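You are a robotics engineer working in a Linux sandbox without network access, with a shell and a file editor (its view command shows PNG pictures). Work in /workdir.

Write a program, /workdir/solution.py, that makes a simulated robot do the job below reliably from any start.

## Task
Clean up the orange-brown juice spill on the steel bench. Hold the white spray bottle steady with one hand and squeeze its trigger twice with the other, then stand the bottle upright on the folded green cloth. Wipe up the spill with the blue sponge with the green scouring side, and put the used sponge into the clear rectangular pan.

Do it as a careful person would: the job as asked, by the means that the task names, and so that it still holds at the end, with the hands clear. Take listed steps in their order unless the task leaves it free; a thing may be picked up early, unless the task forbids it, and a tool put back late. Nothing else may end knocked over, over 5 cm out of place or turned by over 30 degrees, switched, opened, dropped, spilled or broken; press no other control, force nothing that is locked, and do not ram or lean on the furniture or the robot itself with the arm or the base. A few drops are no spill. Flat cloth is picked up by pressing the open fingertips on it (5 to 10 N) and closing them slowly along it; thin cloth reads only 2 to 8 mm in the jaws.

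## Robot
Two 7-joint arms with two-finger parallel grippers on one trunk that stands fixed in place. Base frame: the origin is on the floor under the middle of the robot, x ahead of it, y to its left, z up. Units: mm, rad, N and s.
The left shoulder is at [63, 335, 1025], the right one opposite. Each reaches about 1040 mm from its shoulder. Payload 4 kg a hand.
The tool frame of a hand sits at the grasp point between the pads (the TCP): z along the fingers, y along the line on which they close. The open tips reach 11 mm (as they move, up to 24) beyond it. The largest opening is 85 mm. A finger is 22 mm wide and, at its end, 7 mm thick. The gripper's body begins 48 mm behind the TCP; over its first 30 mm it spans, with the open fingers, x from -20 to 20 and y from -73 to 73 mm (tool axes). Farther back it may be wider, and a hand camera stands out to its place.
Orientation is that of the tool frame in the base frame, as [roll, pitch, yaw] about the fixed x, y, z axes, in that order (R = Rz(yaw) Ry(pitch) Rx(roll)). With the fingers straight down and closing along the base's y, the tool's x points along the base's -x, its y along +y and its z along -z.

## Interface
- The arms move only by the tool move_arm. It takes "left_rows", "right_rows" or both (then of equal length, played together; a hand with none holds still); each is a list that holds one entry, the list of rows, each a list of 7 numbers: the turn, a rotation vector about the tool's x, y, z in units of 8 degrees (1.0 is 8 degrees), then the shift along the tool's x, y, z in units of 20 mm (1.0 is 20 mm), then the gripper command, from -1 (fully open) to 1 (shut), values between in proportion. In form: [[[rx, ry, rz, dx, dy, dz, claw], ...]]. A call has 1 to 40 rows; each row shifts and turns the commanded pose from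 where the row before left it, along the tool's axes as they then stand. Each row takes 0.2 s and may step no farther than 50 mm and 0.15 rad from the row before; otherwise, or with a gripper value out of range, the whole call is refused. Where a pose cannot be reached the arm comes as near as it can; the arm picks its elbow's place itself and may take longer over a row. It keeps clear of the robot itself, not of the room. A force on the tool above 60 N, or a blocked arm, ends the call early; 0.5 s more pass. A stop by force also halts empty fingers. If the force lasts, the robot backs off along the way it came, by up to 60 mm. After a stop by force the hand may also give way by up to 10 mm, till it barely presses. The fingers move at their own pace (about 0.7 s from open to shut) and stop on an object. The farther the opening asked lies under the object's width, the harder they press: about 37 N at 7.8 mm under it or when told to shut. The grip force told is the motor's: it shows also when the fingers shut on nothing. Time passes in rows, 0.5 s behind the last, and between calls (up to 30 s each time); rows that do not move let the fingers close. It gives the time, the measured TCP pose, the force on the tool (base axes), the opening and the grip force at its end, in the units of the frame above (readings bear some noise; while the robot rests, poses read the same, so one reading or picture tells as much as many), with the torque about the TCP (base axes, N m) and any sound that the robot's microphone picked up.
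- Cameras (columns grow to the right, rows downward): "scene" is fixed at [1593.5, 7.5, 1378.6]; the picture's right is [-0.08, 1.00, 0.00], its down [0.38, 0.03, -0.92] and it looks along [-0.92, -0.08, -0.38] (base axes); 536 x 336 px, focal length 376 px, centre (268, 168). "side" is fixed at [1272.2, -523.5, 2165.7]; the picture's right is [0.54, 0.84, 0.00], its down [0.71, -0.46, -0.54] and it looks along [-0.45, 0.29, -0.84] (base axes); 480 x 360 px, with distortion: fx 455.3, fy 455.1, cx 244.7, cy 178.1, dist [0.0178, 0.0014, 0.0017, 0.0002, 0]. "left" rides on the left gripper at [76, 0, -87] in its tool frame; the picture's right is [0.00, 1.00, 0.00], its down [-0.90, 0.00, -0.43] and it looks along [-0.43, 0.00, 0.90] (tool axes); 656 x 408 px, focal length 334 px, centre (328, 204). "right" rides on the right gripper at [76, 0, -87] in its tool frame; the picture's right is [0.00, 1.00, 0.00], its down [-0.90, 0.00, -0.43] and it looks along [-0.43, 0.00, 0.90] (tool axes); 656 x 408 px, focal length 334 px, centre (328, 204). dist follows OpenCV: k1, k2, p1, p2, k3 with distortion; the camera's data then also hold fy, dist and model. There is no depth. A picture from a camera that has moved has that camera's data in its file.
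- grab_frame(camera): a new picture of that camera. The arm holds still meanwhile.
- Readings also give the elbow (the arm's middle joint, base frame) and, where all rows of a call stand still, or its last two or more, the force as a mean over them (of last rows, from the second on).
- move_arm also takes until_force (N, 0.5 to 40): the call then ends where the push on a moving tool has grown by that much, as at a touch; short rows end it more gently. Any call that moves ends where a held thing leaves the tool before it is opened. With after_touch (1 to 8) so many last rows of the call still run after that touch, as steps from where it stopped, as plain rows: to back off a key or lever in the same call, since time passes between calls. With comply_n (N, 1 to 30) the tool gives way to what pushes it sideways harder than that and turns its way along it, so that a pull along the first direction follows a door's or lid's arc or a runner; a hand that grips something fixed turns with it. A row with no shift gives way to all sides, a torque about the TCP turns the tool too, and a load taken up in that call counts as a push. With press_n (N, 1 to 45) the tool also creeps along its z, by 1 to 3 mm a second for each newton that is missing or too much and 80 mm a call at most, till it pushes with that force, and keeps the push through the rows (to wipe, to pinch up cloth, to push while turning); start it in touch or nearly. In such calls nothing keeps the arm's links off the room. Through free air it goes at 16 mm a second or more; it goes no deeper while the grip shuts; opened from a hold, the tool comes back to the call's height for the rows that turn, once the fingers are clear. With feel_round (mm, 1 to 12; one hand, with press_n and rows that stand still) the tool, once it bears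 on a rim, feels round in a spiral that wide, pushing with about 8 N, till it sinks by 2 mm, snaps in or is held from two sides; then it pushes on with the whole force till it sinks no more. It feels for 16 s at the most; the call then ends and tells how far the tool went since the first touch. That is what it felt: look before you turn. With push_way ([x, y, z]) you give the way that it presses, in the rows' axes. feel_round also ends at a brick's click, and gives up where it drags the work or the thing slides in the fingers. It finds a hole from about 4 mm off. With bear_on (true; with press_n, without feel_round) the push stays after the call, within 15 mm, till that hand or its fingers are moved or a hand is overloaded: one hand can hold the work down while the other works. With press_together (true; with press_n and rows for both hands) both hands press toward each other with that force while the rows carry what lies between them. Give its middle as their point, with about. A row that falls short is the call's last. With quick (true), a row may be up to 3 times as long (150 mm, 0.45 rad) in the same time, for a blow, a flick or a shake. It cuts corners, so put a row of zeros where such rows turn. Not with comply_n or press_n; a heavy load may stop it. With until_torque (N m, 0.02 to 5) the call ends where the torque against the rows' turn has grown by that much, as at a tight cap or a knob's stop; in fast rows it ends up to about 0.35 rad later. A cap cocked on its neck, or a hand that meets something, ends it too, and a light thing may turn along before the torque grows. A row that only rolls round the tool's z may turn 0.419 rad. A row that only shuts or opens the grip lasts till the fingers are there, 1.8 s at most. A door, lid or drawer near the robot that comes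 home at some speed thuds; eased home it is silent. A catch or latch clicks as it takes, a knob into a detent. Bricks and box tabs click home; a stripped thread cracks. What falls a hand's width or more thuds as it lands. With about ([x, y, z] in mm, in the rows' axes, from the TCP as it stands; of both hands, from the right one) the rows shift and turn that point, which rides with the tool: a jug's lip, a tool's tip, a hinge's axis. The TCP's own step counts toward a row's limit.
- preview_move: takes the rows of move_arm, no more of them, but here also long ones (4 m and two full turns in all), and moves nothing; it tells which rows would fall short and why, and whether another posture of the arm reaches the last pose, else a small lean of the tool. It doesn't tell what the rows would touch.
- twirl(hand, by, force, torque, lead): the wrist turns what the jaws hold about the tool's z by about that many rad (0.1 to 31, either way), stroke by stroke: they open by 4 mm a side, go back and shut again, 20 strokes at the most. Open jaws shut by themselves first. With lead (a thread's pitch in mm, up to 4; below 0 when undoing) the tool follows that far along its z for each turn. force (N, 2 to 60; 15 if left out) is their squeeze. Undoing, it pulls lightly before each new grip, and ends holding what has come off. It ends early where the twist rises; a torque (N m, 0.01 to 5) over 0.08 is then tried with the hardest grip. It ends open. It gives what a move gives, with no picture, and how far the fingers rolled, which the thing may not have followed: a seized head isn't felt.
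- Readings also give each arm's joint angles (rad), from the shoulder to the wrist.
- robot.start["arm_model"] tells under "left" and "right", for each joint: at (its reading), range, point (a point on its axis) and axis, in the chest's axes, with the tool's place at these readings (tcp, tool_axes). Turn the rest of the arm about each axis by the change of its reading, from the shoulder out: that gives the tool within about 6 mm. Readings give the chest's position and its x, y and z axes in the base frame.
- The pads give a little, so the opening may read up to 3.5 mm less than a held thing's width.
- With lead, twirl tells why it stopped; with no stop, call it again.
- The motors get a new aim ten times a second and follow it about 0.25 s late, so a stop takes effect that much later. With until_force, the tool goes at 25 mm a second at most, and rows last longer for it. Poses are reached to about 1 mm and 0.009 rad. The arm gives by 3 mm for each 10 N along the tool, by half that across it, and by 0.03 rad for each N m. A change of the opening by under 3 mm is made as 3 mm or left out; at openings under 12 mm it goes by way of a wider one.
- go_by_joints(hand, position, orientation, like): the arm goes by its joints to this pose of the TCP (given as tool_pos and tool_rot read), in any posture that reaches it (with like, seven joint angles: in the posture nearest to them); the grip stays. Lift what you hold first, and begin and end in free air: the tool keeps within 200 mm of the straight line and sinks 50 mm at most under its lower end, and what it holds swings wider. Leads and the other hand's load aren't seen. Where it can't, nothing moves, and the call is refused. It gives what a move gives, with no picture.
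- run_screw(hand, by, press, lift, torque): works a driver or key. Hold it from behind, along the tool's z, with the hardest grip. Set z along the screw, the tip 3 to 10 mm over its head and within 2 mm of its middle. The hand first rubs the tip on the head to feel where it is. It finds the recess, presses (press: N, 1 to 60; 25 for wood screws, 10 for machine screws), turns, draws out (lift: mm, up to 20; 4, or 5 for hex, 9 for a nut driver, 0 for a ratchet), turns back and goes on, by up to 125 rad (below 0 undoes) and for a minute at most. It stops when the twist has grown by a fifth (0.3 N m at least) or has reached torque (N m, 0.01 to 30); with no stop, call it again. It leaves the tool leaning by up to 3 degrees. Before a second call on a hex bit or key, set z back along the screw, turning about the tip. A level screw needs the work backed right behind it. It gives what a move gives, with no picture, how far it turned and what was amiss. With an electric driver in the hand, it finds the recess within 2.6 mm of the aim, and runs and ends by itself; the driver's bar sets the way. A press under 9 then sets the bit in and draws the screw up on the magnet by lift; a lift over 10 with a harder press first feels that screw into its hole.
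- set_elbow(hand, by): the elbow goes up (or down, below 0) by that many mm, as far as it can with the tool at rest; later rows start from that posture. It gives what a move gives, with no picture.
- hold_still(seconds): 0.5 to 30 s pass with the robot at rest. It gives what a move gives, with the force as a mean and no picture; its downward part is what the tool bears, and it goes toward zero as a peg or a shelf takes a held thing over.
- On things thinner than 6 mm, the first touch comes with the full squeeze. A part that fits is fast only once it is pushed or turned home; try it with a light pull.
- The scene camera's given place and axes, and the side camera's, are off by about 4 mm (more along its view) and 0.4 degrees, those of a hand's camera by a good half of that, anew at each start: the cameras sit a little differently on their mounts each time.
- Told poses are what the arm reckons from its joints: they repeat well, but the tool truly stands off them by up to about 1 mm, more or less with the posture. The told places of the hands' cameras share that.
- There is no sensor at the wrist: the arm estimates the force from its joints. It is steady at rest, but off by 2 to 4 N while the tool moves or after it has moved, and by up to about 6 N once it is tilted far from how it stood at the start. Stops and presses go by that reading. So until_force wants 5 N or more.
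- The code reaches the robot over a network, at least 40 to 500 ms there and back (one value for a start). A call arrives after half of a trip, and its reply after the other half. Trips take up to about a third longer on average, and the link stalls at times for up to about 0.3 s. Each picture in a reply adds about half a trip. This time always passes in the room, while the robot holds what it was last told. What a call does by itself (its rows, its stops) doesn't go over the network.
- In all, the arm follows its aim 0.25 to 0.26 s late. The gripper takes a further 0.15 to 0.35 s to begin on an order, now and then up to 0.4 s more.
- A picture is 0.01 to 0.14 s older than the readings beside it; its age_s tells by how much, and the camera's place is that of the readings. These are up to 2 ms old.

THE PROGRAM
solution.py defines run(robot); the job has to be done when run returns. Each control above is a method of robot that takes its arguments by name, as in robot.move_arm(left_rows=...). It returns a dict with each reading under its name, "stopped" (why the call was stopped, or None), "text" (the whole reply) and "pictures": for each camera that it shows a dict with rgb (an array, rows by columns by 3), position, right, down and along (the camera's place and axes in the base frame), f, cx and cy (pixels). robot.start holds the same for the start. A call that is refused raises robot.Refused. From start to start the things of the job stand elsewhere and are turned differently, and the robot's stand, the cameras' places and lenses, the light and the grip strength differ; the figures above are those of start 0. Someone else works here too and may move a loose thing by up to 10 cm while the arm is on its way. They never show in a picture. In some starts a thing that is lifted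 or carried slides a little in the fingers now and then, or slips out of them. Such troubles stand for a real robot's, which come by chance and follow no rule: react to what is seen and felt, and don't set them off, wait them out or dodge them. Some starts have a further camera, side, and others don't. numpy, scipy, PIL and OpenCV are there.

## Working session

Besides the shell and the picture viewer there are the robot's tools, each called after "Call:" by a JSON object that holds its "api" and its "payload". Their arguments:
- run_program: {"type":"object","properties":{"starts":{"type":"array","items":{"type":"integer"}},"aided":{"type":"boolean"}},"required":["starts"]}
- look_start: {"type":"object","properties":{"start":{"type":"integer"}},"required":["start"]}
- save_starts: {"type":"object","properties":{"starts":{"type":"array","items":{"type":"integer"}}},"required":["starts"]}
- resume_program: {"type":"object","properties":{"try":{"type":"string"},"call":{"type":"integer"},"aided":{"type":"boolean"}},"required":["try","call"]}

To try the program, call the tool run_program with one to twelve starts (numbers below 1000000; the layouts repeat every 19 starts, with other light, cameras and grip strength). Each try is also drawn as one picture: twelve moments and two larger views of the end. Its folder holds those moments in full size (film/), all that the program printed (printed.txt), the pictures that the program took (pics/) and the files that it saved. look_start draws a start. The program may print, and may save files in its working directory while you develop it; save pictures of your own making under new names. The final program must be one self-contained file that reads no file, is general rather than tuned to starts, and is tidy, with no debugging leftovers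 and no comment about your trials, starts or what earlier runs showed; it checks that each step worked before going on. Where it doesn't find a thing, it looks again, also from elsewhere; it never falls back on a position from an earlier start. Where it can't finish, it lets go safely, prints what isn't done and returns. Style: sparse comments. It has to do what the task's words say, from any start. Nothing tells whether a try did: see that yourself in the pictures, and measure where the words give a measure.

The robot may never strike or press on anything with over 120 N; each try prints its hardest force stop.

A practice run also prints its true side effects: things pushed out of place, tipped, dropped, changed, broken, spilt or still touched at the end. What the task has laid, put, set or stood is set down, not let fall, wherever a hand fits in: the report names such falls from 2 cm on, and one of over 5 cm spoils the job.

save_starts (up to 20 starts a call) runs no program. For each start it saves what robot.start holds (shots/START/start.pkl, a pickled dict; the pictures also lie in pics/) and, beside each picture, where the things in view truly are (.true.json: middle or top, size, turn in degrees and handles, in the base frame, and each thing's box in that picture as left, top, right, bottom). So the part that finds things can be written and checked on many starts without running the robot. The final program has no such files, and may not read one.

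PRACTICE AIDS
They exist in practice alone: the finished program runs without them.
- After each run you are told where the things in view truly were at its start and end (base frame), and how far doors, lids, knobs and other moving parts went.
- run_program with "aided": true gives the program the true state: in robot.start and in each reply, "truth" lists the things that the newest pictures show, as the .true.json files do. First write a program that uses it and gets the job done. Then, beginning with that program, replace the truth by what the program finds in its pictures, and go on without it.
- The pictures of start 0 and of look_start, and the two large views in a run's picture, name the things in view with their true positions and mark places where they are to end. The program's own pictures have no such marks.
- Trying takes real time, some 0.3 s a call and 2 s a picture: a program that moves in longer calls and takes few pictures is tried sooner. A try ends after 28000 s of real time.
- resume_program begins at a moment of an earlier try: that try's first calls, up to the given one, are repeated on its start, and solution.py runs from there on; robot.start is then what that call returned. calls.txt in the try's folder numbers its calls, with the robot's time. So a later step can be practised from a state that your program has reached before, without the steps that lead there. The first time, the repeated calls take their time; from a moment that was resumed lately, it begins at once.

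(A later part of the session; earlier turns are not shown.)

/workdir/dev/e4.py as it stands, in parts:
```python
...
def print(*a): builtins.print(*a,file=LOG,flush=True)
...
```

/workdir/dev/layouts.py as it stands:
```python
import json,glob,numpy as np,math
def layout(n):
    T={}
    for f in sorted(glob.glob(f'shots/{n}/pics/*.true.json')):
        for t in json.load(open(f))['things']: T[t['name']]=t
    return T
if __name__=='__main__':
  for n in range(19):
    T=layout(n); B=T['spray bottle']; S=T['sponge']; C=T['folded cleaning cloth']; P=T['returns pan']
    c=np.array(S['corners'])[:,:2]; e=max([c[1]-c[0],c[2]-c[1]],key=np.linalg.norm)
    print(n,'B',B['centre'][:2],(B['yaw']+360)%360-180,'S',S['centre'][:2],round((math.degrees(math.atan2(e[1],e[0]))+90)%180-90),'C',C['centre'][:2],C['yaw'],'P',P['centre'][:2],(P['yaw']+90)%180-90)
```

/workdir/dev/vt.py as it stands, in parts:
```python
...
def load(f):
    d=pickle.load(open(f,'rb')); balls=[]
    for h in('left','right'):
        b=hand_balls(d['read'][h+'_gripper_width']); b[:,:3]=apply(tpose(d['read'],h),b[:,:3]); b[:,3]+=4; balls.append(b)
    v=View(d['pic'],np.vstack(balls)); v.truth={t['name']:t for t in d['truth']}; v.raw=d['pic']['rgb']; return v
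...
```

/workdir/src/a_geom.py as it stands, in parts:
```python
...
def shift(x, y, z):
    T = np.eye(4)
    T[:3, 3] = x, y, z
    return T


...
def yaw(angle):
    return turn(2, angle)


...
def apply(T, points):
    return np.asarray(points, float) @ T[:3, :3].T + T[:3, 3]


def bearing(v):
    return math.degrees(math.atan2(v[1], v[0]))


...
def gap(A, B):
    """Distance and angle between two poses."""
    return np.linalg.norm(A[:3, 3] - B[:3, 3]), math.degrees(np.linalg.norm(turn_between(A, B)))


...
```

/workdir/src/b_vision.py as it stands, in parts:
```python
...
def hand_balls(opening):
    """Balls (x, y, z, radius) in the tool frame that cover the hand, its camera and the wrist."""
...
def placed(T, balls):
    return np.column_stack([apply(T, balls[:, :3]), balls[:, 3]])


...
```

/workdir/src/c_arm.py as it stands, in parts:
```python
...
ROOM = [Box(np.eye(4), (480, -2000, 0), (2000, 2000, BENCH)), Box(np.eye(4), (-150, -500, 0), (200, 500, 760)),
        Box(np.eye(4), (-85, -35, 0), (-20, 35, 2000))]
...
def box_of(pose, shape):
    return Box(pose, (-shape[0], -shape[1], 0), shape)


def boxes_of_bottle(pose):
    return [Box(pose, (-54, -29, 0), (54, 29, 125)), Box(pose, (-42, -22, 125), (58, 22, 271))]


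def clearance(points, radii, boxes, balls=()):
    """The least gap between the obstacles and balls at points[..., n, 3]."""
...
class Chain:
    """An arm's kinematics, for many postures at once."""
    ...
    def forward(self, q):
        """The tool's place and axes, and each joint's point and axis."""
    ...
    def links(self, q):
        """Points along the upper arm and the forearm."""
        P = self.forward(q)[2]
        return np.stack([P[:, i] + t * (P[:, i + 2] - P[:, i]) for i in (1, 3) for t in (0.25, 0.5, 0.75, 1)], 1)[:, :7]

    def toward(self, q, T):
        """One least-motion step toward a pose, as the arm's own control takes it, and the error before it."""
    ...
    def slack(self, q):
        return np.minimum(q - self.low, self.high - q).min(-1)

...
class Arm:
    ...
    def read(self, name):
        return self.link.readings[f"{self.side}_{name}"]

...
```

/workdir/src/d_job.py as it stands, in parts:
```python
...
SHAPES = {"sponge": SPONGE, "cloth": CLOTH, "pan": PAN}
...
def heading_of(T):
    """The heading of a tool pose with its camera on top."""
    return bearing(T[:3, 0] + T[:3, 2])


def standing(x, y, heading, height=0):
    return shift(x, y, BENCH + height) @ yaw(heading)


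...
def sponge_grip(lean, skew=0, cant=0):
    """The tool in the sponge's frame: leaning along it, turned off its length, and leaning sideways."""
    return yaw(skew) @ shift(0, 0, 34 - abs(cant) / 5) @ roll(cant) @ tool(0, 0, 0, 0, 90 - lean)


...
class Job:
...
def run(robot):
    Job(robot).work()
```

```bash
        return boxes + ([] if "bottle" in but else boxes_of_bottle(self.where("bottle")))

    def look(self, *arms):
        blinds = [placed(self.where("bottle"), BOTTLE_BALLS)] if "bottle" in self.seen else []
        views = []
        for arm in arms or self.arms:
            picture = self.link.call("grab_frame", camera=arm.side)["pictures"][arm.side]
            views.append(View(picture, np.vstack([arm.balls(), arm.other.balls()]), np.vstack([arm.other.balls(), *blinds])))
        return views

    def find(self, name, views, near=None):
        """The thing's pose, anywhere or around an earlier pose, or None."""
        place = None if near is None else near[:2, 3]
        if name == "bottle":
            score, pose = (0, None) if near is None else refit_bottle(views, near, ON_BENCH)
            if score < 2 * LEAST_SCORE[name] or gap(pose, near)[0] > 10:
                score, pose = max((score, pose), find_bottle(views, self.rests(), place), key=lambda f: f[0])
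        elif name == "pan":
            score, pose = find_pan(views, place)
        else:
            score, pose = find_slab(views, SHAPES[name], lambda v: v.green, place)
        if score < LEAST_SCORE[name]:
            return None
        if near is not None and name != "bottle":
            turns = range(0, 360, 90 if name == "cloth" else 180)
            pose = min((pose @ yaw(a) for a in turns), key=lambda T: gap(T, near)[1])
        return pose

    def rests(self):
        return [standing(0, 0, 0)] + ([standing(0, 0, 0, CLOTH[2])] if self.squeezes else [])

    def survey(self):
        """Finds everything afresh, looking from more places while something is missing."""
        self.views, found = [], {}
        for count, (x, y, z, heading, dip) in enumerate(STATIONS):
            for arm in self.arms:
                arm.grip(0)
                arm.go([(0, tool(x, arm.out * y, z, arm.out * heading, dip))], self.boxes())
            self.views += self.look()
            if count == 0:
                continue
            for name in LEAST_SCORE:
                if found.get(name) is None:
                    found[name] = self.find(name, self.views)
            if self.spill is None:
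                self.spill = find_spill(self.views)
            missing = [name for name, pose in found.items() if pose is None] + ["spill"] * (self.spill is None)
            if not missing:
                self.seen = found
                return
        raise Trouble("could not find the " + " and the ".join(missing))

    def relocate(self, name):
        """Looks at a thing again; tells whether it still lies as it did."""
        before = self.seen[name]
        pose = self.find(name, self.look(), before)
        if pose is None:
            raise Trouble(f"the {name} is not where it was")
        self.seen[name] = pose
        distance, angle = gap(pose, before)
        return distance < 14 and angle < 12

    def watch(self, arm, name):
        """Takes a hand out of the way, with its camera on a thing."""
        choices = []
        for cost, (x, y, z) in enumerate(POSTS):
            d = self.where(name)[:3, 3] + 80 * UP - (x, arm.out * y, z + 80)
            dip = math.degrees(math.atan2(-d[2], math.hypot(d[0], d[1]))) - 18
            choices.append((cost, tool(x, arm.out * y, z, bearing(d), dip)))
        arm.go(choices, self.boxes())

    def free_spots(self, name):
        """Places where the thing may be set down: where it is, and bare steel in line with the spill."""
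        middle = self.spill.mean(0)
        grid = Grid((middle[0] - 60, middle[0] + 21), (middle[1] + 120, 520), BENCH, 40)
        disc = np.array([[(x, y, 0) for x in range(-60, 61, 12) for y in range(-60, 61, 12) if math.hypot(x, y) < 62]])
        spots = [self.where(name)[:2, 3]]
        for point in grid.points.reshape(-1, 3):
            bare = np.max([v.sample(np.float32(v.plain), point + disc) for v in self.views], 0).mean()
            if bare > 0.93 and clearance(point[None] + 10 * UP, 80, self.boxes(name)) > 0:
                spots.append(point[:2])
        return spots

    # ------------------------------------------------------------ handling

    def set_down(self, arm, target, force):
        """Lowers the load toward the tool's target pose until it bears on something; tells whether it does."""
        for _ in range(3):
            stopped = arm.follow([raised(target, -10)], step=4, until_force=force)
            self.check_hold(arm)
            if not stopped or arm.pose[2, 3] < target[2, 3] + 12:
                break
        return bool(stopped)

    def check_hold(self, arm):
        force = arm.read("grasp_force")
        if not (48 < arm.opening < 66 and force > 10 if arm.held == "bottle" else force > 1.5):
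            name = arm.held
            self.seen[name], arm.held = arm.pose @ arm.hold, None
            raise Trouble(f"the {name} is not in the hand")

    def carry(self, arm, *way):
        try:
            arm.move(*way, step=22, angle=4)
        finally:
            self.check_hold(arm)

    def let_go(self, arm, opening=85):
        """Opens the hand round a thing that stands, and draws back."""
        name, pose = arm.held, arm.pose @ arm.hold
        arm.grip(opening)
        arm.held = None
        height = CLOTH[2] if name == "bottle" and pose[2, 3] > BENCH + CLOTH[2] / 2 else 0
        self.seen[name] = standing(*pose[:2, 3], bearing(pose[:3, 0]), height)
        if name == "bottle":
            arm.move(*bottle_approach(arm.pose)[1::-1], step=18)
        else:
            arm.move(raised(arm.pose, 45), step=12)

    def take(self, arm, name, plan):
        """Goes in along the plan's first poses and grips; gives up, with False, if the thing has been moved."""
        grip, hold = plan.note[:2]
        approach = bottle_approach if name == "bottle" else sponge_approach
        arm.grip(85)
        arm.begin(plan, self.boxes())
        for stage in (1, 2):
            if not self.relocate(name):
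                arm.move(plan.way[0])
                return False
            arm.move(approach(self.seen[name] @ grip)[stage], step=15)
        arm.grip(0 if name == "bottle" else SPONGE_GRIP)
        arm.held, arm.hold = name, np.linalg.inv(hold)
        self.check_hold(arm)
        self.carry(arm, raised(arm.pose, CARRY))
        return True

    def shift_to(self, arm, target):
        """Carries the load to a pose on the bench and leaves it there."""
        name = arm.held
        end = target @ np.linalg.inv(arm.hold)
        self.carry(arm, *swung(arm.pose, raised(end, CARRY))[1:])
        self.set_down(arm, end, 8 if name == "bottle" else 5)
        self.let_go(arm)
        if name == "sponge":
            arm.move(sponge_approach(end)[0])
        self.relocate(name)

    # ------------------------------------------------------------ the bottle

    def aims(self, grip):
        """Ways (cost, upright tool pose, tilted tool pose) to point the nozzle at the spill."""
        choices, boxes = [], self.boxes("bottle")
        for heading, tilt in itertools.product(range(-95, -40, 10), (45, 38)):
            bottle = shift(0, 0, CARRY + 54 * math.sin(math.radians(tilt))) @ yaw(heading) @ pitch(tilt)
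            nozzle = apply(bottle, NOZZLE)
            hit = nozzle - bottle[:3, 0] * nozzle[2] / bottle[2, 0]
            bottle = shift(*(self.spill.mean(0) - hit[:2]), BENCH) @ bottle
            way = [standing(*bottle[:2, 3], heading, CARRY + 6) @ grip, bottle @ grip]
            cost = abs(heading + 85) / 15 + (45 - tilt) / 10
            choices.append((cost + self.left.effort(way, boxes) + self.right.effort(pinch_way(bottle), boxes), way))
        return cheapest(choices, 12)

    def stands(self, grip):
        """Ways (cost, tool poses) to stand the bottle in the middle of the cloth and draw back."""
        choices = []
        for heading in range(-90, 46, 15):
            down = standing(*self.seen["cloth"][:2, 3], heading, CLOTH[2]) @ grip
            way = [raised(down, CARRY - CLOTH[2]), *bottle_approach(down)[::-1]]
            choices.append((abs(heading + 45) / 60 + self.left.effort(way, self.boxes("bottle")), way))
        return cheapest(choices, 12)

    def plan_spraying(self):
        choices = []
        for rank, grip in enumerate(BEHIND):
            way = bottle_approach(self.seen["bottle"] @ grip)
            cost = 0.7 * rank + self.left.effort(way, self.boxes("bottle"))
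            aims, stands = self.aims(grip), self.stands(grip)
            for (aim_cost, aim), (stand_cost, stand) in itertools.product(aims[:3], stands[:2]):
                rest = swung(raised(way[-1], CARRY), aim[0]) + [aim[1], aim[0]] + stand
                choices.append((cost + aim_cost + stand_cost - aims[0][0] - stands[0][0], way + rest, (grip, grip)))
        return self.left.plan(choices, self.boxes("bottle"), 85)

    def plan_turning(self):
        """An arm and its plan to turn and shift the bottle so that the left hand can take it from behind."""
        bottle, boxes = self.seen["bottle"], self.boxes("bottle")
        kinds = [(0, self.left, BEHIND[0]), (4, self.right, BEHIND[0]), (5, self.right, BEHIND[1]),
                 (6, self.right, IN_FRONT[0]), (8, self.left, IN_FRONT[0])]
        targets = [standing(*spot, heading) for spot in self.free_spots("bottle") for heading in range(-180, 180, 15)]
        efforts = np.array([[arm.effort(bottle_approach(T @ grip), boxes) for T in targets] for _, arm, grip in kinds])
        afterwards = (efforts + [[rank] for rank, _, _ in kinds]).min(0)
        afterwards += [gap(T, bottle)[0] / 300 + gap(T, bottle)[1] / 200 for T in targets]
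        plans = []
        for (rank, arm, grip), effort in zip(kinds, efforts):
            way = bottle_approach(bottle @ grip)
            choices = []
            for cost, target in cheapest(zip(arm.effort(way, boxes) + effort + afterwards, targets), 12):
                rest = swung(raised(way[-1], CARRY), raised(target @ grip, CARRY)) + bottle_approach(target @ grip)[::-1]
                choices.append((cost, way + rest, (grip, grip, target)))
            plans.append((arm, arm.plan(choices, boxes, 85)))
        return min(((arm, plan) for arm, plan in plans if plan), key=lambda p: p[1].cost, default=(None, None))

    def take_bottle(self):
        for _ in range(6):
            arm, plan = self.left, self.plan_spraying()
            if not plan or plan.cost > 7:
                turner, turning = self.plan_turning()
                if turning and (not plan or turning.cost + 4 < plan.cost):
                    arm, plan = turner, turning
            if not plan:
                raise Trouble("the bottle is out of reach")
            self.watch(arm.other, "bottle")
            if self.take(arm, "bottle", plan):
                if len(plan.note) == 2:
                    return
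                self.shift_to(arm, plan.note[2])
                self.watch(arm, "bottle")
        raise Trouble("the bottle could not be taken from behind")

    def refit_held_bottle(self):
        quality, pose = refit_bottle(self.look(self.right), self.where("bottle"), IN_HAND)
        if quality < LEAST_SCORE["bottle"]:
            raise Trouble("the bottle does not sit in the hand as it should")
        self.left.hold = np.linalg.inv(self.left.pose) @ pose

    def squeeze(self):
        """One stroke of the trigger; the hand follows the middle of the pinch, so that the bottle stays still."""
        arm = self.right
        stroke = [[0, 0, 0, 0, 0.05, 0, 1 - 2 * width / 85] for width in np.linspace(63, 47, 7)]
        arm.grip(67)
        arm.play(stroke + [[0, 0, 0, 0, 0, 0, 1 - 2 * 38 / 85]] * 4)
        full = "click" in self.link.readings["text"] or (42 < arm.opening < 50.5 and arm.read("grasp_force") > 10)
        arm.play([[0, 0, 0, 0, -row[4], 0, row[6]] for row in stroke[::-1]])
        arm.grip(85)
        return full

    def spray(self):
        left, right = self.arms
        aims = [(cost, swung(left.pose, way[0])[1:] + way[1:], None) for cost, way in self.aims(np.linalg.inv(left.hold))]
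        aim = left.plan(aims, self.boxes("bottle"), here=True)
        if not aim:
            raise Trouble("the bottle cannot be aimed at the spill")
        self.carry(left, *aim.way)
        plan = right.plan([(0, pinch_way(self.where("bottle")), None)], self.boxes("bottle"), 85)
        if not plan:
            raise Trouble("the trigger is out of reach")
        right.grip(85)
        right.begin(plan, self.boxes())
        self.refit_held_bottle()
        for height in (202, 202, 198, 205, 196):
            if self.squeezes >= 2:
                break
            right.move(pinch_way(self.where("bottle"))[1], step=20)
            self.refit_held_bottle()
            self.check_hold(left)
            right.move(*pinch_way(self.where("bottle"), height)[1:], step=15)
            self.squeezes += self.squeeze()
            right.move(backed(right.pose, 90), step=15)
        right.move(backed(right.pose, 80))
        self.refit_held_bottle()
        self.watch(right, "cloth")
        if self.squeezes < 2:
            raise Trouble("the trigger did not give")

    def upright(self, arm):
        """The tool's pose in which the held bottle stands upright at the carrying height."""
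        bottle = self.where("bottle")
        return standing(*bottle[:2, 3], bearing(bottle[:3, 0]), CARRY + 6) @ np.linalg.inv(arm.hold)

    def stand_bottle(self):
        arm = self.left
        self.carry(arm, self.upright(arm))
        self.relocate("cloth")
        for _ in range(4):
            stands = [(cost, swung(arm.pose, way[0])[1:] + way[1:], None) for cost, way in self.stands(np.linalg.inv(arm.hold))]
            plan = arm.plan(stands, self.boxes("bottle"), here=True)
            if not plan:
                raise Trouble("the cloth is out of reach")
            self.carry(arm, *plan.way[:2])
            if self.relocate("cloth"):
                if not self.set_down(arm, plan.way[2], 8):
                    raise Trouble("the cloth was not felt under the bottle")
                self.let_go(arm)
                self.relocate("bottle")
                self.watch(arm, "sponge")
                self.relocate("cloth")
                return
        raise Trouble("the cloth does not keep still")

    def bottle_stands(self):
        foot = np.linalg.inv(self.seen["cloth"]) @ self.seen["bottle"]
        return np.abs(foot[:2, 3]).max() < 35 and foot[2, 2] > 0.98

    def use_bottle(self):
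        self.take_bottle()
        if self.squeezes < 2:
            self.spray()
        self.stand_bottle()

    # ------------------------------------------------------------ the sponge

    def wipes(self, wet, grip):
        """Ways (cost, tool poses) to take the sponge round the wet points and inward over them."""
        choices, boxes = [], self.boxes("sponge")
        balls = np.vstack([SPONGE_BALLS, placed(grip, hand_balls(SPONGE_GRIP))])
        turns = np.radians(np.arange(180, 1261, 30))
        spiral = np.column_stack([np.cos(turns), np.sin(turns)]) * np.minimum(1, np.linspace(2, 0, len(turns)))[:, None]
        for heading in range(-60, 76, 15):
            local = apply(yaw(-heading), np.column_stack([wet, np.zeros(len(wet))]))[:, :2]
            middle, half = (local.max(0) + local.min(0)) / 2, np.maximum(np.ptp(local, axis=0) / 2 - (16, 4), 18)
            way, cramped = [], 0
            for offset in spiral * half:
                for share in np.linspace(1, 0, 6):
                    sponge = standing(0, 0, heading) @ shift(*(middle + share * offset), 0)
                    if clearance(apply(sponge, balls[:, :3]), balls[:, 3], boxes) > 5:
                        break
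                way.append(sponge @ grip)
                cramped += (1 - share) / 2
            choices.append((abs(heading - 15) / 60 + cramped + self.right.effort(way[:12], boxes, SPONGE_GRIP), way))
        return cheapest(choices, 10)

    def entries(self, grip):
        """Ways (cost, tool poses) to set the sponge on the pan's floor with room to open the fingers."""
        choices, pan = [], self.seen["pan"]
        to_pan, hold, outline = np.linalg.inv(pan), np.linalg.inv(grip), hand_outline(SPONGE_FREE)
        corners = np.array([(x, y, 0) for x in (-SPONGE[0], SPONGE[0]) for y in (-SPONGE[1], SPONGE[1])])
        for heading, tilt, cant, ahead in itertools.product(range(-90, 91, 10), range(-20, 11, 5), (0, -8, 8), (0, 6, 12)):
            sponge = standing(*pan[:2, 3], heading) @ shift(ahead, 0, 0) @ roll(cant) @ pitch(-tilt)
            sponge = raised(sponge, BENCH + 4 - apply(sponge, corners)[:, 2].min())
            down = sponge @ grip
            room = min(room_in_pan(apply(to_pan @ down, outline)), room_in_pan(apply(to_pan @ sponge, corners)) + 10)
            if room > 2:
                way = [raised(down, PAN[2] + 20), down]
                cost = 6 * ramp(room, 14, 2) + abs(tilt) / 15 + abs(cant) / 10 + abs(heading) / 120
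                choices.append((cost + self.right.chain.strain(way[0]), way))
        return cheapest(choices, 20)

    def plan_wiping(self):
        choices, boxes = [], self.boxes("sponge")
        for lean in (20, 27, 34):
            hold = sponge_grip(lean)
            wipes, entries = self.wipes(self.spill, hold), self.entries(hold)
            for (wipe_cost, wipe), (entry_cost, entry) in zip(wipes[:1], entries):
                for end, skew in itertools.product((0, 180), (0, -8, 8, -15, 15)):
                    grip = sponge_grip(lean, end + skew)
                    way = sponge_approach(self.seen["sponge"] @ grip)
                    cost = wipe_cost + entry_cost + abs(skew) / 10 + self.right.effort(way, boxes)
                    rest = swung(raised(way[-1], CARRY), raised(wipe[0], CARRY)) + wipe[:12:3] + [raised(wipe[0], 130), entry[0]]
                    choices.append((cost, way + rest, (grip, hold)))
        return self.right.plan(choices, boxes, 65)

    def plan_fetching(self):
        """An arm and its plan to bring the sponge to where the right hand takes it easily."""
        sponge, boxes = self.seen["sponge"], self.boxes("sponge")
        targets = [standing(*spot, heading) for spot in self.free_spots("sponge") for heading in range(-30, 61, 15)]
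        targets = cheapest(((self.right.effort(sponge_approach(T @ sponge_grip(20)), boxes) + gap(T, sponge)[0] / 300, T)
                            for T in targets), 40)
        plans = []
        for arm in self.arms:
            grips, choices = [], []
            for lean, end, skew, cant in itertools.product((25, 35, 45), (0, 180), (0, -10, 10, -18, 18), (0, -8, 8, -15, 15)):
                grip = sponge_grip(lean, end + skew, cant)
                cost = lean / 30 + abs(skew) / 10 + abs(cant) / 6 + arm.effort(sponge_approach(sponge @ grip), boxes)
                grips.append((cost, grip, sponge_grip(lean)))
            for (cost, grip, hold), (target_cost, target) in itertools.product(cheapest(grips, 5), targets):
                way, back = sponge_approach(sponge @ grip), sponge_approach(target @ hold)[::-1]
                rest = swung(raised(way[-1], CARRY), raised(back[0], CARRY)) + back
                choices.append((cost + target_cost + arm.effort(back, boxes), way + rest, (grip, hold, target)))
            plans.append((arm, arm.plan(choices, boxes, 85)))
        return min(((arm, plan) for arm, plan in plans if plan), key=lambda p: p[1].cost, default=(None, None))

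    def take_sponge(self):
        for _ in range(6):
            arm, plan = self.right, self.plan_wiping()
            if not plan:
                arm, plan = self.plan_fetching()
            if not plan:
                raise Trouble("the sponge is out of reach")
            self.watch(arm.other, "sponge")
            if self.take(arm, "sponge", plan):
                if len(plan.note) == 2:
                    return
                self.shift_to(arm, plan.note[2])
                self.watch(arm, "sponge")
        raise Trouble("the sponge could not be taken")

    def wipe(self):
        arm, wet = self.right, self.spill
        for _ in range(5):
            self.relocate("pan")
            wipes = [(cost, swung(arm.pose, raised(way[0], CARRY))[1:] + way, None)
                     for cost, way in self.wipes(wet, np.linalg.inv(arm.hold))]
            plan = arm.plan(wipes, self.boxes("sponge"), here=True)
            if not plan:
                raise Trouble("the spill is out of reach")
            self.carry(arm, *plan.way[:2])
            self.set_down(arm, raised(plan.way[2], 6), 5)
            sunk = arm.pose[2, 3] - plan.way[2][2, 3]
            stopped = arm.follow([raised(T, sunk) for T in plan.way[3:]], step=20, press_n=7,
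                                 push_way=(-arm.pose[2, :3]).tolist())
            self.check_hold(arm)
            self.carry(arm, raised(arm.pose, CARRY))
            if stopped:
                raise Trouble(f"the wiping was stopped: {stopped}")
            wet = self.traces()
            if not len(wet):
                self.wiped = True
                return
        raise Trouble("some juice is left on the bench")

    def traces(self):
        """What is left of the spill, seen from over its near side."""
        arm = self.right
        sponge = standing(*self.spill.mean(0), bearing(self.where("sponge")[:3, 0]), 130) @ shift(-110, 0, 0)
        self.carry(arm, raised(arm.pose, 80), sponge @ np.linalg.inv(arm.hold))
        return find_traces(self.look(arm), self.spill)[0]

    def stow_sponge(self):
        arm = self.right
        self.relocate("pan")
        for _ in range(4):
            rise = max(0, BENCH + 165 - arm.pose[2, 3])
            entries = [(cost, swung(raised(arm.pose, rise), way[0]) + way[1:], None)
                       for cost, way in self.entries(np.linalg.inv(arm.hold))]
            plan = arm.plan(entries, self.boxes("sponge", "pan"), here=True)
            if not plan:
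                raise Trouble("the pan is out of reach")
            self.carry(arm, *plan.way[:3])
            before = self.seen["pan"]
            if self.relocate("pan"):
                down = shift(*(self.seen["pan"] - before)[:3, 3]) @ plan.way[3]
                self.carry(arm, raised(down, PAN[2] + 20))
                self.set_down(arm, down, 5)
                self.let_go(arm, SPONGE_FREE)
                arm.grip(35)
                arm.move(raised(down, PAN[2] + 20), step=15)
                self.watch(arm, "pan")
                self.relocate("pan")
                self.relocate("sponge")
                return
        raise Trouble("the pan does not keep still")

    def sponge_stowed(self):
        return np.abs((np.linalg.inv(self.seen["pan"]) @ self.seen["sponge"])[:2, 3]).max() < 45

    def use_sponge(self):
        self.take_sponge()
        if not self.wiped:
            self.wipe()
        self.stow_sponge()

    # ------------------------------------------------------------ the whole

    def undone(self):
        """The steps that remain: what they are, and what does them."""
        if not self.seen:
            return [("finding the things, and all after it", self.survey)]
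        steps = [(self.squeezes >= 2, "squeezing the trigger twice", self.use_bottle),
                 (self.bottle_stands(), "standing the bottle on the cloth", self.use_bottle),
                 (self.wiped, "wiping up the spill", self.use_sponge),
                 (self.sponge_stowed(), "putting the sponge into the pan", self.use_sponge)]
        return [(words, step) for done, words, step in steps if not done]

    def free_hands(self):
        """Sets down what the hands hold and draws them back."""
        for arm in (self.right, self.left):
            if arm.held:
                name = arm.held
                if name == "bottle":
                    self.carry(arm, self.upright(arm))
                thing = self.where(name)
                spot = min(self.free_spots(name)[1:], key=lambda s: np.linalg.norm(s - thing[:2, 3]))
                self.shift_to(arm, standing(*spot, bearing(thing[:3, 0])))
            if arm.pose[2, 3] < BENCH + 300:
                arm.grip(85)
                arm.follow([backed(arm.pose, 110), raised(backed(arm.pose, 110), 60)], step=18)

    def work(self):
        muddled = False
        for _ in range(12):
            try:
                if muddled:
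                    self.free_hands()
                    self.survey()
                muddled = False
                if not self.undone():
                    print("The job is done.")
                    return
                self.undone()[0][1]()
            except Trouble as trouble:
                print(f"Trouble: {trouble}.")
                muddled = True
        try:
            self.free_hands()
        except Trouble as trouble:
            print(f"Trouble: {trouble}.")
        print("Not done: " + "; ".join(words for words, _ in self.undone()) + ".")


def run(robot):
    Job(robot).work()
E
cat > build.sh <<'E'
#!/bin/sh
cd /workdir
cat src/a_geom.py src/b_vision.py src/c_arm.py src/d_job.py "$@" > solution.py
E
chmod +x build.sh; ./build.sh; python3 -c "import solution"; wc solution.py; cat runs/005_start0/log.txt | head -30; python3 - <<'E'
import pickle
d=pickle.load(open('runs/005_start0/snap_10_right.pkl','rb')); print(d['read']['text'])
E
```

```text
 1352  7624 63234 solution.py
t1.7 right [ 400.5 -300.1 1200.3] err [ 0.5 -0.1  0.3] 0.003 F[1.2, 1.5, -1.3] M[-0.09, 0.41, 0.01] w85.2 g0.1 j[ 0.16  0.08  0.09  1.28 -0.01  1.78  3.07] el[95.0, -330.1, 1444.0] 
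t3.5 right [ 400.1 -300.  1200.2]  F[-0.1, 1.0, -0.5] M[0.0, 0.2, 0.0] w0.0 g30.1 j[ 0.16  0.08  0.09  1.28 -0.01  1.78  3.07] el[94.0, -330.0, 1444.0] 
t5.2 left [ 346.1  147.9 1206.2]  F[-0.2, -0.1, -0.1] M[0.06, -0.03, 0.05] w0.0 g29.6 j[ 0.53  0.08 -0.04  1.26  0.    1.8   2.58] el[91.1, 317.9, 1444.0] 
posture [-0.02 -0.31 -0.35  1.85  0.31  0.69 -0.51] end [-0.02 -0.31 -0.35  1.85  0.31  0.69 -0.51] slack 0.4 err 0.0 elz 1425.0 jump 0.0
t16.2 right [ 479.8 -230.3 1250.2] err [-0.2 -0.3  0.2] 0.007 F[-1.4, -2.3, 0.8] M[0.22, 0.2, 0.33] w0.0 g29.3 j[-0.02 -0.31 -0.34  1.85  0.3   0.69 -0.49] el[-70.0, -333.0, 1425.1] 
posture [ 0.57 -0.29  0.02  1.86  0.65  0.8  -0.82] end [ 0.57 -0.29  0.02  1.86  0.65  0.8  -0.82] slack 0.4 err 0.0 elz 1428.0 jump 0.0
t26.8 left [ 480.1  230.1 1250.2] err [0.1 0.1 0.2] 0.005 F[-0.9, -0.6, 1.7] M[0.25, 0.06, 0.06] w0.0 g29.8 j[ 0.54 -0.29  0.    1.86  0.64  0.79 -0.82] el[-40.0, 396.1, 1427.9] 
t29.1 left [ 650.6  279.2 1200.1] err [ 0.6 -0.8  0.1] 0.011 F[-0.2, -0.6, 0.3] M[0.05, -0.18, 0.03] w0.0 g29.9 j[ 0.36  0.39  0.47  0.99 -0.2   1.36  0.04] el[215.0, 278.1, 1413.1] 
t30.8 right [ 650.  -280.3 1200.7] err [ 0.  -0.3  0.7] 0.002 F[-2.6, -1.0, 0.3] M[0.26, 0.03, -0.02] w0.0 g29.7 j[-0.01  0.39 -0.21  0.98  0.15  1.35 -0.17] el[217.0, -337.1, 1415.1] 
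t34.2 right [ 479.9 -229.9 1199.8] err [-0.1  0.1 -0.2] 0.006 F[-1.6, -4.2, 0.8] M[0.16, 0.3, 0.16] w0.0 g29.6 j[-0.53 -0.04 -0.04  2.08 -1.35  1.24  1.96] el[41.0, -324.9, 1445.2] 
t35.3 left [ 599.7  330.4 1200.1] err [-0.3  0.4  0.1] 0.004 F[-0.5, -0.6, 0.0] M[0.21, -0.01, 0.02] w0.0 g30.0 j[ 0.33  0.24  0.47  1.2  -0.16  1.29  0.12] el[158.9, 301.9, 1433.0] 
t37.2 left [ 599.6  330.5 1200.3]  F[-0.5, 0.2, 0.3] M[0.07, -0.01, 0.01] w85.2 g0.1 j[ 0.33  0.24  0.47  1.2  -0.16  1.29  0.12] el[158.9, 301.9, 1433.0] 
t39.1 right [ 480.  -229.9 1198.7]  F[-2.7, -3.3, 1.0] M[0.09, 0.32, -0.02] w85.2 g0.0 j[-0.53 -0.04 -0.04  2.08 -1.35  1.24  1.96] el[42.0, -325.9, 1444.9] 
posture [-0.3   1.26 -1.08  0.29 -0.33  1.92  1.49] end [-1.21  1.38 -1.22  1.63 -0.4   0.34  1.89] slack 0.12 err 0.0046 elz 1075.0 jump 0.11
t43.9 left [ 666.1  180.  1134. ] err [ 0.3 -0.2  0.5] 0.005 F[-2.5, -0.5, 0.5] M[0.06, 0.16, 0.07] w85.2 g0.1 j[-0.29  1.26 -1.02  0.27 -0.38  1.94  1.5 ] el[440.0, 451.9, 1157.2] 
t45.4 left [ 665.1  180.1 1033.9] err [-0.7 -0.1  0.4] 0.005 F[-2.6, -1.5, 2.1] M[0.22, 0.06, 0.09] w85.2 g0.0 j[-0.39  1.34 -1.03  0.55 -0.31  1.75  1.69] el[434.1, 494.0, 1126.8] 
t47.3 left [651.3 133.6 911.6] err [-0.7  1.5 -1.9] 0.005 F[-3.2, -2.1, 1.3] M[0.22, 0.04, 0.26] w85.2 g0.1 j[-0.39  1.45 -0.98  0.76 -0.26  1.52  1.86] el[441.9, 497.9, 1078.9] 
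t48.8 left [652.6 132.2 914.3] err [0.6 0.1 0.8] 0.004 F[-3.1, -2.0, 1.5] M[0.24, 0.12, 0.13] w85.2 g0.0 j[-0.39  1.45 -0.99  0.76 -0.26  1.52  1.87] el[442.0, 496.9, 1080.0] 
t51.0 left [621.7  29.6 884.8] err [-1.  -0.4 -0.2] 0.004 F[-2.3, -0.3, 1.0] M[0.1, 0.17, 0.06] w85.2 g0.0 j[-0.32  1.45 -1.    0.98 -0.29  1.24  1.9 ] el[454.0, 469.2, 1079.1] 
t53.2 left [622.6  29.9 884.5]  F[-1.5, -0.7, 0.5] M[-0.02, 0.17, 0.01] w56.5 g36.3 j[-0.31  1.46 -1.    0.96 -0.29  1.25  1.9 ] el[454.1, 466.9, 1077.9] 
   ## 55.0 move_arm  | spray bottle [618.  17. 980.] rel [52.  0. -1.] yaw 74.0 tilt 0 [] None
t55.0 left [621.8  29.1 929.5] err [-0.9 -0.9 -0.5] 0.004 F[-2.4, -1.8, -8.3] M[0.0, 0.1, -0.04] w56.5 g36.6 j[-0.33  1.38 -1.02  1.   -0.31  1.25  1.85] el[448.0, 471.1, 1109.0] 
   ## 58.5 move_arm  | spray bottle [737. 146. 956.] rel [52. -0. -0.] yaw 99.0 tilt 45 | sponge [667. 198. 816.] rel [-73.  61.  89.] yaw None tilt None [] None
t58.5 left [729.5 189.9 929.9] err [0.5 0.7 1.3] 0.009 F[-1.2, -1.7, -7.3] M[0.33, -0.18, 0.21] w56.5 g35.9 j[-0.23  1.   -0.58  0.88 -0.02  1.2   1.33] el[401.0, 415.0, 1255.9] 
t67.4 left [729.5 189.8 929.5]  F[-1.1, -1.6, -6.8] M[0.35, -0.14, 0.21] w56.5 g36.4 j[-0.23  1.   -0.58  0.88 -0.02  1.2   1.33] el[401.0, 415.0, 1255.9] 
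   ## 71.0 move_arm  | spray bottle [713. 415. 981.] rel [51.  0. -0.] yaw 140.0 tilt 1 | sponge [680. 191. 816.] rel [-77. 193. 158.] yaw None tilt None [] None
t71.0 left [702.8 423.7 931.8] err [-1.  -0.   1.8] 0.010 F[-2.2, -2.6, -6.5] M[0.33, 0.18, 0.37] w56.5 g36.1 j[-1.21  1.35 -1.21  1.64 -0.43  0.34  1.9 ] el[196.0, 717.0, 1121.1] 
   ## 72.4 move_arm  | spray bottle [714. 415. 979.] rel [52.  0. -0.] yaw 140.0 tilt 0 [] None
t72.4 left [704.  423.5 928.8] err [ 0.2 -0.2 -1.2] 0.006 F[-3.2, -1.9, -6.9] M[0.22, 0.1, 0.48] w56.5 g36.7 j[-1.21  1.38 -1.22  1.63 -0.42  0.34  1.92] el[196.0, 719.1, 1111.0] 
   ## 74.8 move_arm  | spray bottle [714. 415. 955.] rel [51.  0.  0.] yaw 139.0 tilt 0 [] stopped in row 9 (left hand): the force on the tool changed by as much as was asked; the commanded pose now lies on the row's line, as far along as the tool got
t: 55.0
left_tool_pos: [621.8, 29.1, 929.5]
left_tool_rot: [3.14, -1.311, -1.845]
left_contact_force: [-2.4, -1.8, -8.3]
left_moment: [0.0, 0.1, -0.04]
left_gripper_width: 56.5
left_grasp_force: 36.6
left_joint angles: [-0.328, 1.384, -1.018, 0.998, -0.311, 1.248, 1.848]
left_elbow: [448.0, 471.1, 1109.0]
right_tool_pos: [480.1, -229.7, 1198.7]
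right_tool_rot: [-3.141, -1.227, 0.871]
right_contact_force: [-1.2, -3.2, 1.0]
right_moment: [0.08, 0.4, 0.12]
right_gripper_width: 85.2
right_grasp_force: 0.1
right_joint angles: [-0.529, -0.042, -0.037, 2.082, -1.346, 1.237, 1.965]
right_elbow: [42.0, -325.9, 1444.9]
left joints allow a turn about the tool's z of: [1.745, -5.236]
chest position: [0.3, 0.1, 1024.8]
chest axes: [[1.0, 0.0, -0.0001], [0.0, 1.0, -0.0001], [0.0001, 0.0001, 1.0]]
```

```bash
cd /workdir && sed -i 's/stroke = \[\[0, 0, 0, 0, 0.05, 0,/stroke = [[0, 0, 0, 0, -0.05, 0,/' src/d_job.py && wc -l src/*.py && cat > dev/fake.py <<'E'
import sys,pickle,time,traceback,io,contextlib,os
os.environ['OMP_NUM_THREADS']='1';os.environ['OPENBLAS_NUM_THREADS']='1'
sys.path.insert(0,'dev')
exec(''.join(open(f'src/{n}.py').read() for n in('a_geom','b_vision','c_arm','d_job')))
from layouts import layout
np.set_printoptions(precision=1,suppress=True,linewidth=200)
START=pickle.load(open('shots/0/start.pkl','rb'))
SPILLS=pickle.load(open('dev/spills.pkl','rb')) if os.path.exists('dev/spills.pkl') else {}
def world(n,rng=None):
    T=layout(n); B=T['spray bottle']; S=T['sponge']; C=T['folded cleaning cloth']; P=T['returns pan']
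    c=np.array(S['corners'])[:,:2]; e=max([c[1]-c[0],c[2]-c[1]],key=np.linalg.norm)
    W={'bottle':standing(*B['centre'][:2],B['yaw']+180),'sponge':standing(*S['centre'][:2],bearing(e)),'cloth':standing(*C['centre'][:2],C['yaw']),'pan':standing(*P['centre'][:2],P['yaw'])}
    sp=SPILLS.get(n,np.array([min(max(P['centre'][0]+30,690),788),max(-190,P['centre'][1]+200)]))
    if rng is not None:
        R={'bottle':55,'sponge':50,'cloth':95,'pan':95}
        for k in W:
            for _ in range(50):
                a=rng.uniform(0,6.3); r=rng.uniform(0,100) if rng.random()<0.5 else 0
                T=shift(r*math.cos(a),r*math.sin(a),0)@W[k]@yaw(rng.uniform(0,360))
                if T[0,3]>590 and all(np.linalg.norm((T-W[o])[:2,3])>R[k]+R[o]+10 for o in W if o!=k) and np.linalg.norm(T[:2,3]-sp)>R[k]+50: W[k]=T; break
    pts=np.array([(x,y) for x in range(-45,46,3) for y in range(-45,46,3) if (x/42)**2+(y/45)**2<=1])+sp
    return W,pts
class Fake:
    class Refused(Exception): pass
    def __init__(s,W):
        s.W=W; s.ch={h:Chain(START,h) for h in('left','right')}; s.q={h:np.array(START[h+'_joint angles']) for h in s.ch}
        s.w={h:85. for h in s.ch}; s.f={h:0. for h in s.ch}; s.held={h:None for h in s.ch}; s.t=0; s.start={**START,**s.reply()}; s.worst={}; s.ev=[]
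    def pose(s,h):
        p,R=s.ch[h].forward(s.q[h][None])[:2]; T=shift(*p[0]); T[:3,:3]=R[0]; return T
    def reply(s,stopped=None,text=''):
        r={'stopped':stopped,'text':text,'t':s.t}
        for h in s.ch:
            T=s.pose(h); r.update({h+'_tool_pos':T[:3,3],h+'_tool_rot':Rotation.from_matrix(T[:3,:3]).as_euler('xyz'),h+'_joint angles':s.q[h],h+'_gripper_width':s.w[h],h+'_grasp_force':s.f[h]})
        return r
    def note(s,k,v):
        if v<s.worst.get(k,(1e9,))[0]: s.worst[k]=(round(float(v),2),round(s.t))
    def balls(s,h): return np.vstack([placed(s.pose(h),hand_balls(s.w[h])),np.column_stack([s.ch[h].links(s.q[h][None])[0],Chain.LINK_RADII])])
    def check(s,h):
        if s.held[h]: s.W[s.held[h][0]]=s.pose(h)@s.held[h][1]
        b=s.balls(h); s.note('slack',s.ch[h].slack(s.q[h])); s.note('arms',clearance(b[:,:3],b[:,3],[],s.balls('left' if h=='right' else 'right')))
        s.note('room',clearance(b[:,:3],b[:,3],ROOM[1:]))
        for k,T in s.W.items():
            if np.linalg.norm(apply(T,(0,0,200 if k=='bottle' and h=='right' and s.held['left'] else 50))-s.pose(h)[:3,3])>135:
                s.note(k,clearance(b[:,:3],b[:,3],boxes_of_bottle(T) if k=='bottle' else [box_of(T,SHAPES[k])]))
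    def go_by_joints(s,hand,position,orientation,like):
        d=np.abs(np.array(like)-s.q[hand]).max()
        for q in np.linspace(s.q[hand],like,12): s.q[hand]=q; s.check(hand)
        s.t+=3*d+.5; return s.reply()
    def move_arm(s,left_rows=None,right_rows=None,until_force=None,**k):
        h='left' if left_rows else 'right'; rows=(left_rows or right_rows)[0]; T=s.pose(h); text=''; ch=s.ch[h]
        assert len(rows)<=40
        for r in rows:
            assert np.linalg.norm(r[3:6])*20<=50 and np.linalg.norm(r[:3])*math.radians(8)<=0.15 and abs(r[6])<=1,r
            D=shift(*np.array(r[3:6])*20); D[:3,:3]=Rotation.from_rotvec(np.radians(np.array(r[:3])*8)).as_matrix(); T=T@D
            for _ in range(4):
                q=ch.toward(s.q[h][None],T)[0][0]; s.q[h]=np.clip(s.q[h]+np.clip(q-s.q[h],-.3,.3),ch.low,ch.high)
            s.t+=.2; w=(1-r[6])*42.5; s.w[h]=w; s.f[h]=0; P=s.pose(h)
            if s.held[h] and w>60:
                k=s.held[h][0]; W=s.W[k]; s.W[k]=standing(*W[:2,3],bearing(W[:3,0]),20*(k=='bottle' and W[2,3]>810)); s.held[h]=None; s.ev.append(f'put {k} {W[:3,3]} {bearing(W[:3,0]):.0f}')
            if not s.held[h] and w<55:
                for k,z in(('bottle',85),('sponge',34)):
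                    if np.linalg.norm(apply(s.W[k],(0,0,z))-P[:3,3])<20 and not(k=='sponge' and w<40):
                        if k=='sponge':
                            s.ev.append(f'skew{(bearing(s.W[k][:3,1])-bearing(P[:3,1])+90)%180-90:.0f} cant{math.degrees(math.asin(P[2,1])):.0f} lean{math.degrees(math.acos(-P[2,2])):.0f}')
                            lean=math.degrees(math.atan2(P[2,0],-P[2,2])); s.W[k]=P@np.linalg.inv(sponge_grip(lean))
                        s.held[h]=(k,np.linalg.inv(P)@s.W[k]); s.ev.append(f'{h[0]} takes {k} h{heading_of(P):.0f}')
                if np.linalg.norm(apply(s.W['bottle'],(10,0,202))-P[:3,3])<15 and w<48: s.w[h]=48; s.f[h]=30; text='heard: click'
            if s.held[h]: s.w[h],s.f[h]=(56.4,37) if s.held[h][0]=='bottle' else (w,5)
            s.check(h)
            if until_force and s.held[h]:
                k=s.held[h][0]; W=s.W[k]; floor=820 if k=='bottle' and np.linalg.norm((W-s.W['cloth'])[:2,3])<80 else 801
                if W[2,3]<floor: return s.reply('force')
        s.t+=.5; return s.reply(None,text)
def trial(n,seed=None):
    W,pts=world(n,None if seed is None else np.random.default_rng(seed)); F=Fake(W)
    desc=' '.join(f'{k[0]}({T[0,3]:.0f},{T[1,3]:.0f},{bearing(T[:3,0]):.0f})' for k,T in W.items())
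    class V:
        plain=1
        def sample(s,a,p): return np.ones(p.shape[:-1])
    Job.look=lambda s,*a:[V()]; Job.find=lambda s,name,v,near=None: F.W[name].copy() if name=='bottle' or near is None else min((F.W[name]@yaw(a) for a in(0,180)),key=lambda T:gap(T,near)[1])
    g=globals(); g['find_spill']=lambda v:pts; g['find_traces']=lambda v,s:([],1); g['refit_bottle']=lambda v,p,m:(1,F.W['bottle'].copy())
    t=time.time(); o=io.StringIO()
    with contextlib.redirect_stdout(o):
        try: run(F)
        except Exception: print(traceback.format_exc()[-600:])
    out=o.getvalue().strip().split('\n'); ok=out==['The job is done.']; bad={k:v for k,v in F.worst.items() if v[0]<(0.05 if k=='slack' else 5)}
    return ok and not bad,f"{n}/{seed} {desc} cpu{time.time()-t:.0f} t{F.t:.0f} {'' if ok else out[:3]+out[-1:]} {bad or ''}\n      "+'; '.join(F.ev[:12])
if __name__=='__main__':
    from multiprocessing import Pool
    if sys.argv[1]=='r': jobs=[(s%19,s) for s in range(int(sys.argv[2]),int(sys.argv[3]))]
    else: jobs=[(int(a),) for a in sys.argv[1:]]
    with Pool(2) as p: R=p.starmap(trial,jobs,1)
    for ok,txt in R:
        if not ok or sys.argv[1]!='r': print(txt)
    print(sum(r[0] for r in R),'of',len(R))
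E
python3 dev/fake.py 0 2
```

```text
  107 src/a_geom.py
  365 src/b_vision.py
  310 src/c_arm.py
  570 src/d_job.py
 1352 total
0/None b(619,17,-106) s(662,171,172) c(713,416,-141) p(672,-497,-33) cpu3 t164  
      l takes bottle h-106; put bottle [713.  416.  817.3] -45; skew-8 cant-0 lean34; r takes sponge h-0; put sponge [ 672.  -497.   805.6] 20
2/None b(650,-54,65) s(834,-35,109) c(680,477,105) p(763,-458,-180) cpu8 t219  
      r takes bottle h65; put bottle [768.  90. 798.] 45; l takes bottle h45; put bottle [680. 477. 818.] -45; skew-10 cant-0 lean45; l takes sponge h-61; put sponge [728.  -70.  797.5] -30; skew-0 cant-0 lean34; r takes sponge h-30; put sponge [ 763.  -458.   805.6] -50
2 of 2
```

```bash
cd /workdir && python3 dev/fake.py 1 3 4 5 6 7 8 9 10 11 12 13 14 15 16 17 18
```

```text
1/None b(676,152,-88) s(659,-231,-96) c(772,398,176) p(749,-454,-111) cpu2 t158  
      l takes bottle h-88; put bottle [772. 398. 818.] -45; skew0 cant0 lean27; r takes sponge h84; put sponge [ 749.  -454.   805.6] 20
3/None b(649,229,6) s(704,71,157) c(671,434,-165) p(749,-336,-88) cpu4 t208  
      r takes bottle h6; put bottle [649. 229. 798.] 30; l takes bottle h30; put bottle [671. 434. 818.] -45; skew-0 cant-0 lean34; r takes sponge h-23; put sponge [ 749.  -336.   809.4] 40
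4/None b(628,-21,120) s(794,29,98) c(693,552,119) p(702,-556,-165) cpu8 t261  
      l takes bottle h-60; put bottle [628. -21. 798.] 90; r takes bottle h90; put bottle [672. 130. 798.] 45; l takes bottle h45; put bottle [693. 552. 818.] -45; skew-10 cant-0 lean45; l takes sponge h-72; put sponge [672.  50. 798.] -0; skew0 cant-0 lean20; r takes sponge h0; put sponge [ 702.  -556.   801.8] -40
5/None b(732,436,128) s(654,169,122) c(687,639,80) p(685,-480,36) cpu8 t267  
      l takes bottle h-52; put bottle [695.  10. 798.] 90; r takes bottle h90; put bottle [735.  50. 798.] 30; l takes bottle h30; put bottle [687. 639. 818.] -30; skew-0 cant-0 lean25; l takes sponge h-58; put sponge [655. 130. 798.] 15; skew0 cant-0 lean20; r takes sponge h15; put sponge [ 685.  -480.   801.8] -10
6/None b(656,220,150) s(720,-81,-108) c(725,437,101) p(743,-568,-72) cpu7 t241 ['Trouble: the bottle is out of reach.', 'Trouble: the bottle is out of reach.', 'Trouble: the bottle is out of reach.', 'Not done: squeezing the trigger twice; standing the bottle on the cloth; wiping up the spill; putting the sponge into the pan.'] 
      
7/None b(669,151,-106) s(788,-56,-145) c(723,428,-139) p(694,-447,177) cpu3 t180  
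      r takes bottle h74; put bottle [669. 151. 798.] -90; l takes bottle h-90; put bottle [723.  428.  817.3] -45; skew0 cant0 lean27; r takes sponge h35; put sponge [ 694.  -447.   805.6] 50
8/None b(586,164,-6) s(757,-74,-103) c(684,352,89) p(643,-420,-72) cpu5 t213  
      r takes bottle h-6; put bottle [670. 130. 798.] 15; l takes bottle h15; put bottle [684. 352. 818.] -45; skew0 cant0 lean34; r takes sponge h77; put sponge [ 643.  -420.   809.4] -20
9/None b(590,172,21) s(621,-8,117) c(657,541,53) p(650,-383,-108) cpu4 t236 ['Trouble: the trigger is out of reach.', 'The job is done.', 'The job is done.'] {'slack': (0.0, 72)}
      l takes bottle h21; put bottle [670. 257. 798.] -85; l takes bottle h-85; put bottle [657. 541. 818.] -45; skew8 cant0 lean20; r takes sponge h109; put sponge [ 650.  -383.   801.8] 20
10/None b(905,-2,67) s(709,83,147) c(735,324,-89) p(731,-378,118) cpu5 t192  
      r takes bottle h67; put bottle [905.  -2. 798.] 15; l takes bottle h15; put bottle [735. 324. 818.] -45; skew-15 cant-0 lean34; r takes sponge h-18; put sponge [ 731.  -378.   809.4] -10
11/None b(624,105,-57) s(770,5,136) c(667,572,-161) p(720,-409,91) cpu5 t228 ['Trouble: the trigger is out of reach.', 'The job is done.', 'The job is done.'] {'slack': (0.0, 63), 'cloth': (-56.18, 65)}
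      l takes bottle h-57; put bottle [730. 250. 798.] -85; l takes bottle h-85; put bottle [667. 572. 818.] -45; skew-15 cant-0 lean34; r takes sponge h-29; put sponge [ 720.  -409.   809.4] 40
12/None b(727,185,116) s(755,51,148) c(739,473,-22) p(653,-509,-107) cpu6 t223  
      l takes bottle h-64; put bottle [630. 130. 798.] 105; r takes bottle h105; put bottle [630. 170. 798.] 60; l takes bottle h60; put bottle [739. 473. 818.] -45; skew-15 cant-0 lean34; r takes sponge h-17; put sponge [ 653.  -509.   805.6] 20
13/None b(683,76,-19) s(626,-132,-132) c(712,431,-9) p(663,-397,25) cpu4 t230 ['Trouble: the trigger is out of reach.', 'The job is done.', 'The job is done.'] {'slack': (0.0, 68)}
      l takes bottle h-19; put bottle [673. 250. 798.] -85; l takes bottle h-85; put bottle [712.  431.  817.3] -45; skew0 cant0 lean20; r takes sponge h48; put sponge [ 663.  -397.   801.8] -30
14/None b(690,60,-58) s(831,124,-107) c(752,441,-166) p(719,-328,5) cpu6 t189  
      l takes bottle h-58; put bottle [752. 441. 818.] -45; skew18 cant0 lean45; r takes sponge h55; put sponge [689.  72. 798.] 60; skew0 cant0 lean27; r takes sponge h60; put sponge [ 719.  -328.   805.6] -50
15/None b(698,-25,32) s(629,-174,180) c(662,345,107) p(759,-346,-9) cpu4 t168  
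      l takes bottle h32; put bottle [662. 345. 818.] -45; skew0 cant0 lean34; r takes sponge h-0; put sponge [ 759.  -346.   805.6] 40
16/None b(610,162,158) s(734,8,164) c(653,515,22) p(672,-438,29) cpu4 t198  
      r takes bottle h-22; put bottle [610. 162. 798.] -90; l takes bottle h-90; put bottle [653. 515. 818.] -45; skew-0 cant-0 lean27; r takes sponge h-16; put sponge [ 672.  -438.   805.6] -20
17/None b(750,147,-154) s(863,-15,-114) c(706,317,-4) p(767,-427,-89) cpu3 t183  
      r takes bottle h26; put bottle [728.   90.  797.5] -90; l takes bottle h-90; put bottle [706.  317.  817.3] -45; skew15 cant0 lean34; r takes sponge h51; put sponge [ 767.  -427.   805.6] -40
18/None b(702,43,-109) s(711,-89,-165) c(673,318,-112) p(718,-555,148) cpu3 t177  
      r takes bottle h71; put bottle [688. 130. 798.] -90; l takes bottle h-90; put bottle [673. 318. 818.] -60; skew0 cant0 lean27; r takes sponge h15; put sponge [ 718.  -555.   805.6] 20
13 of 17
```

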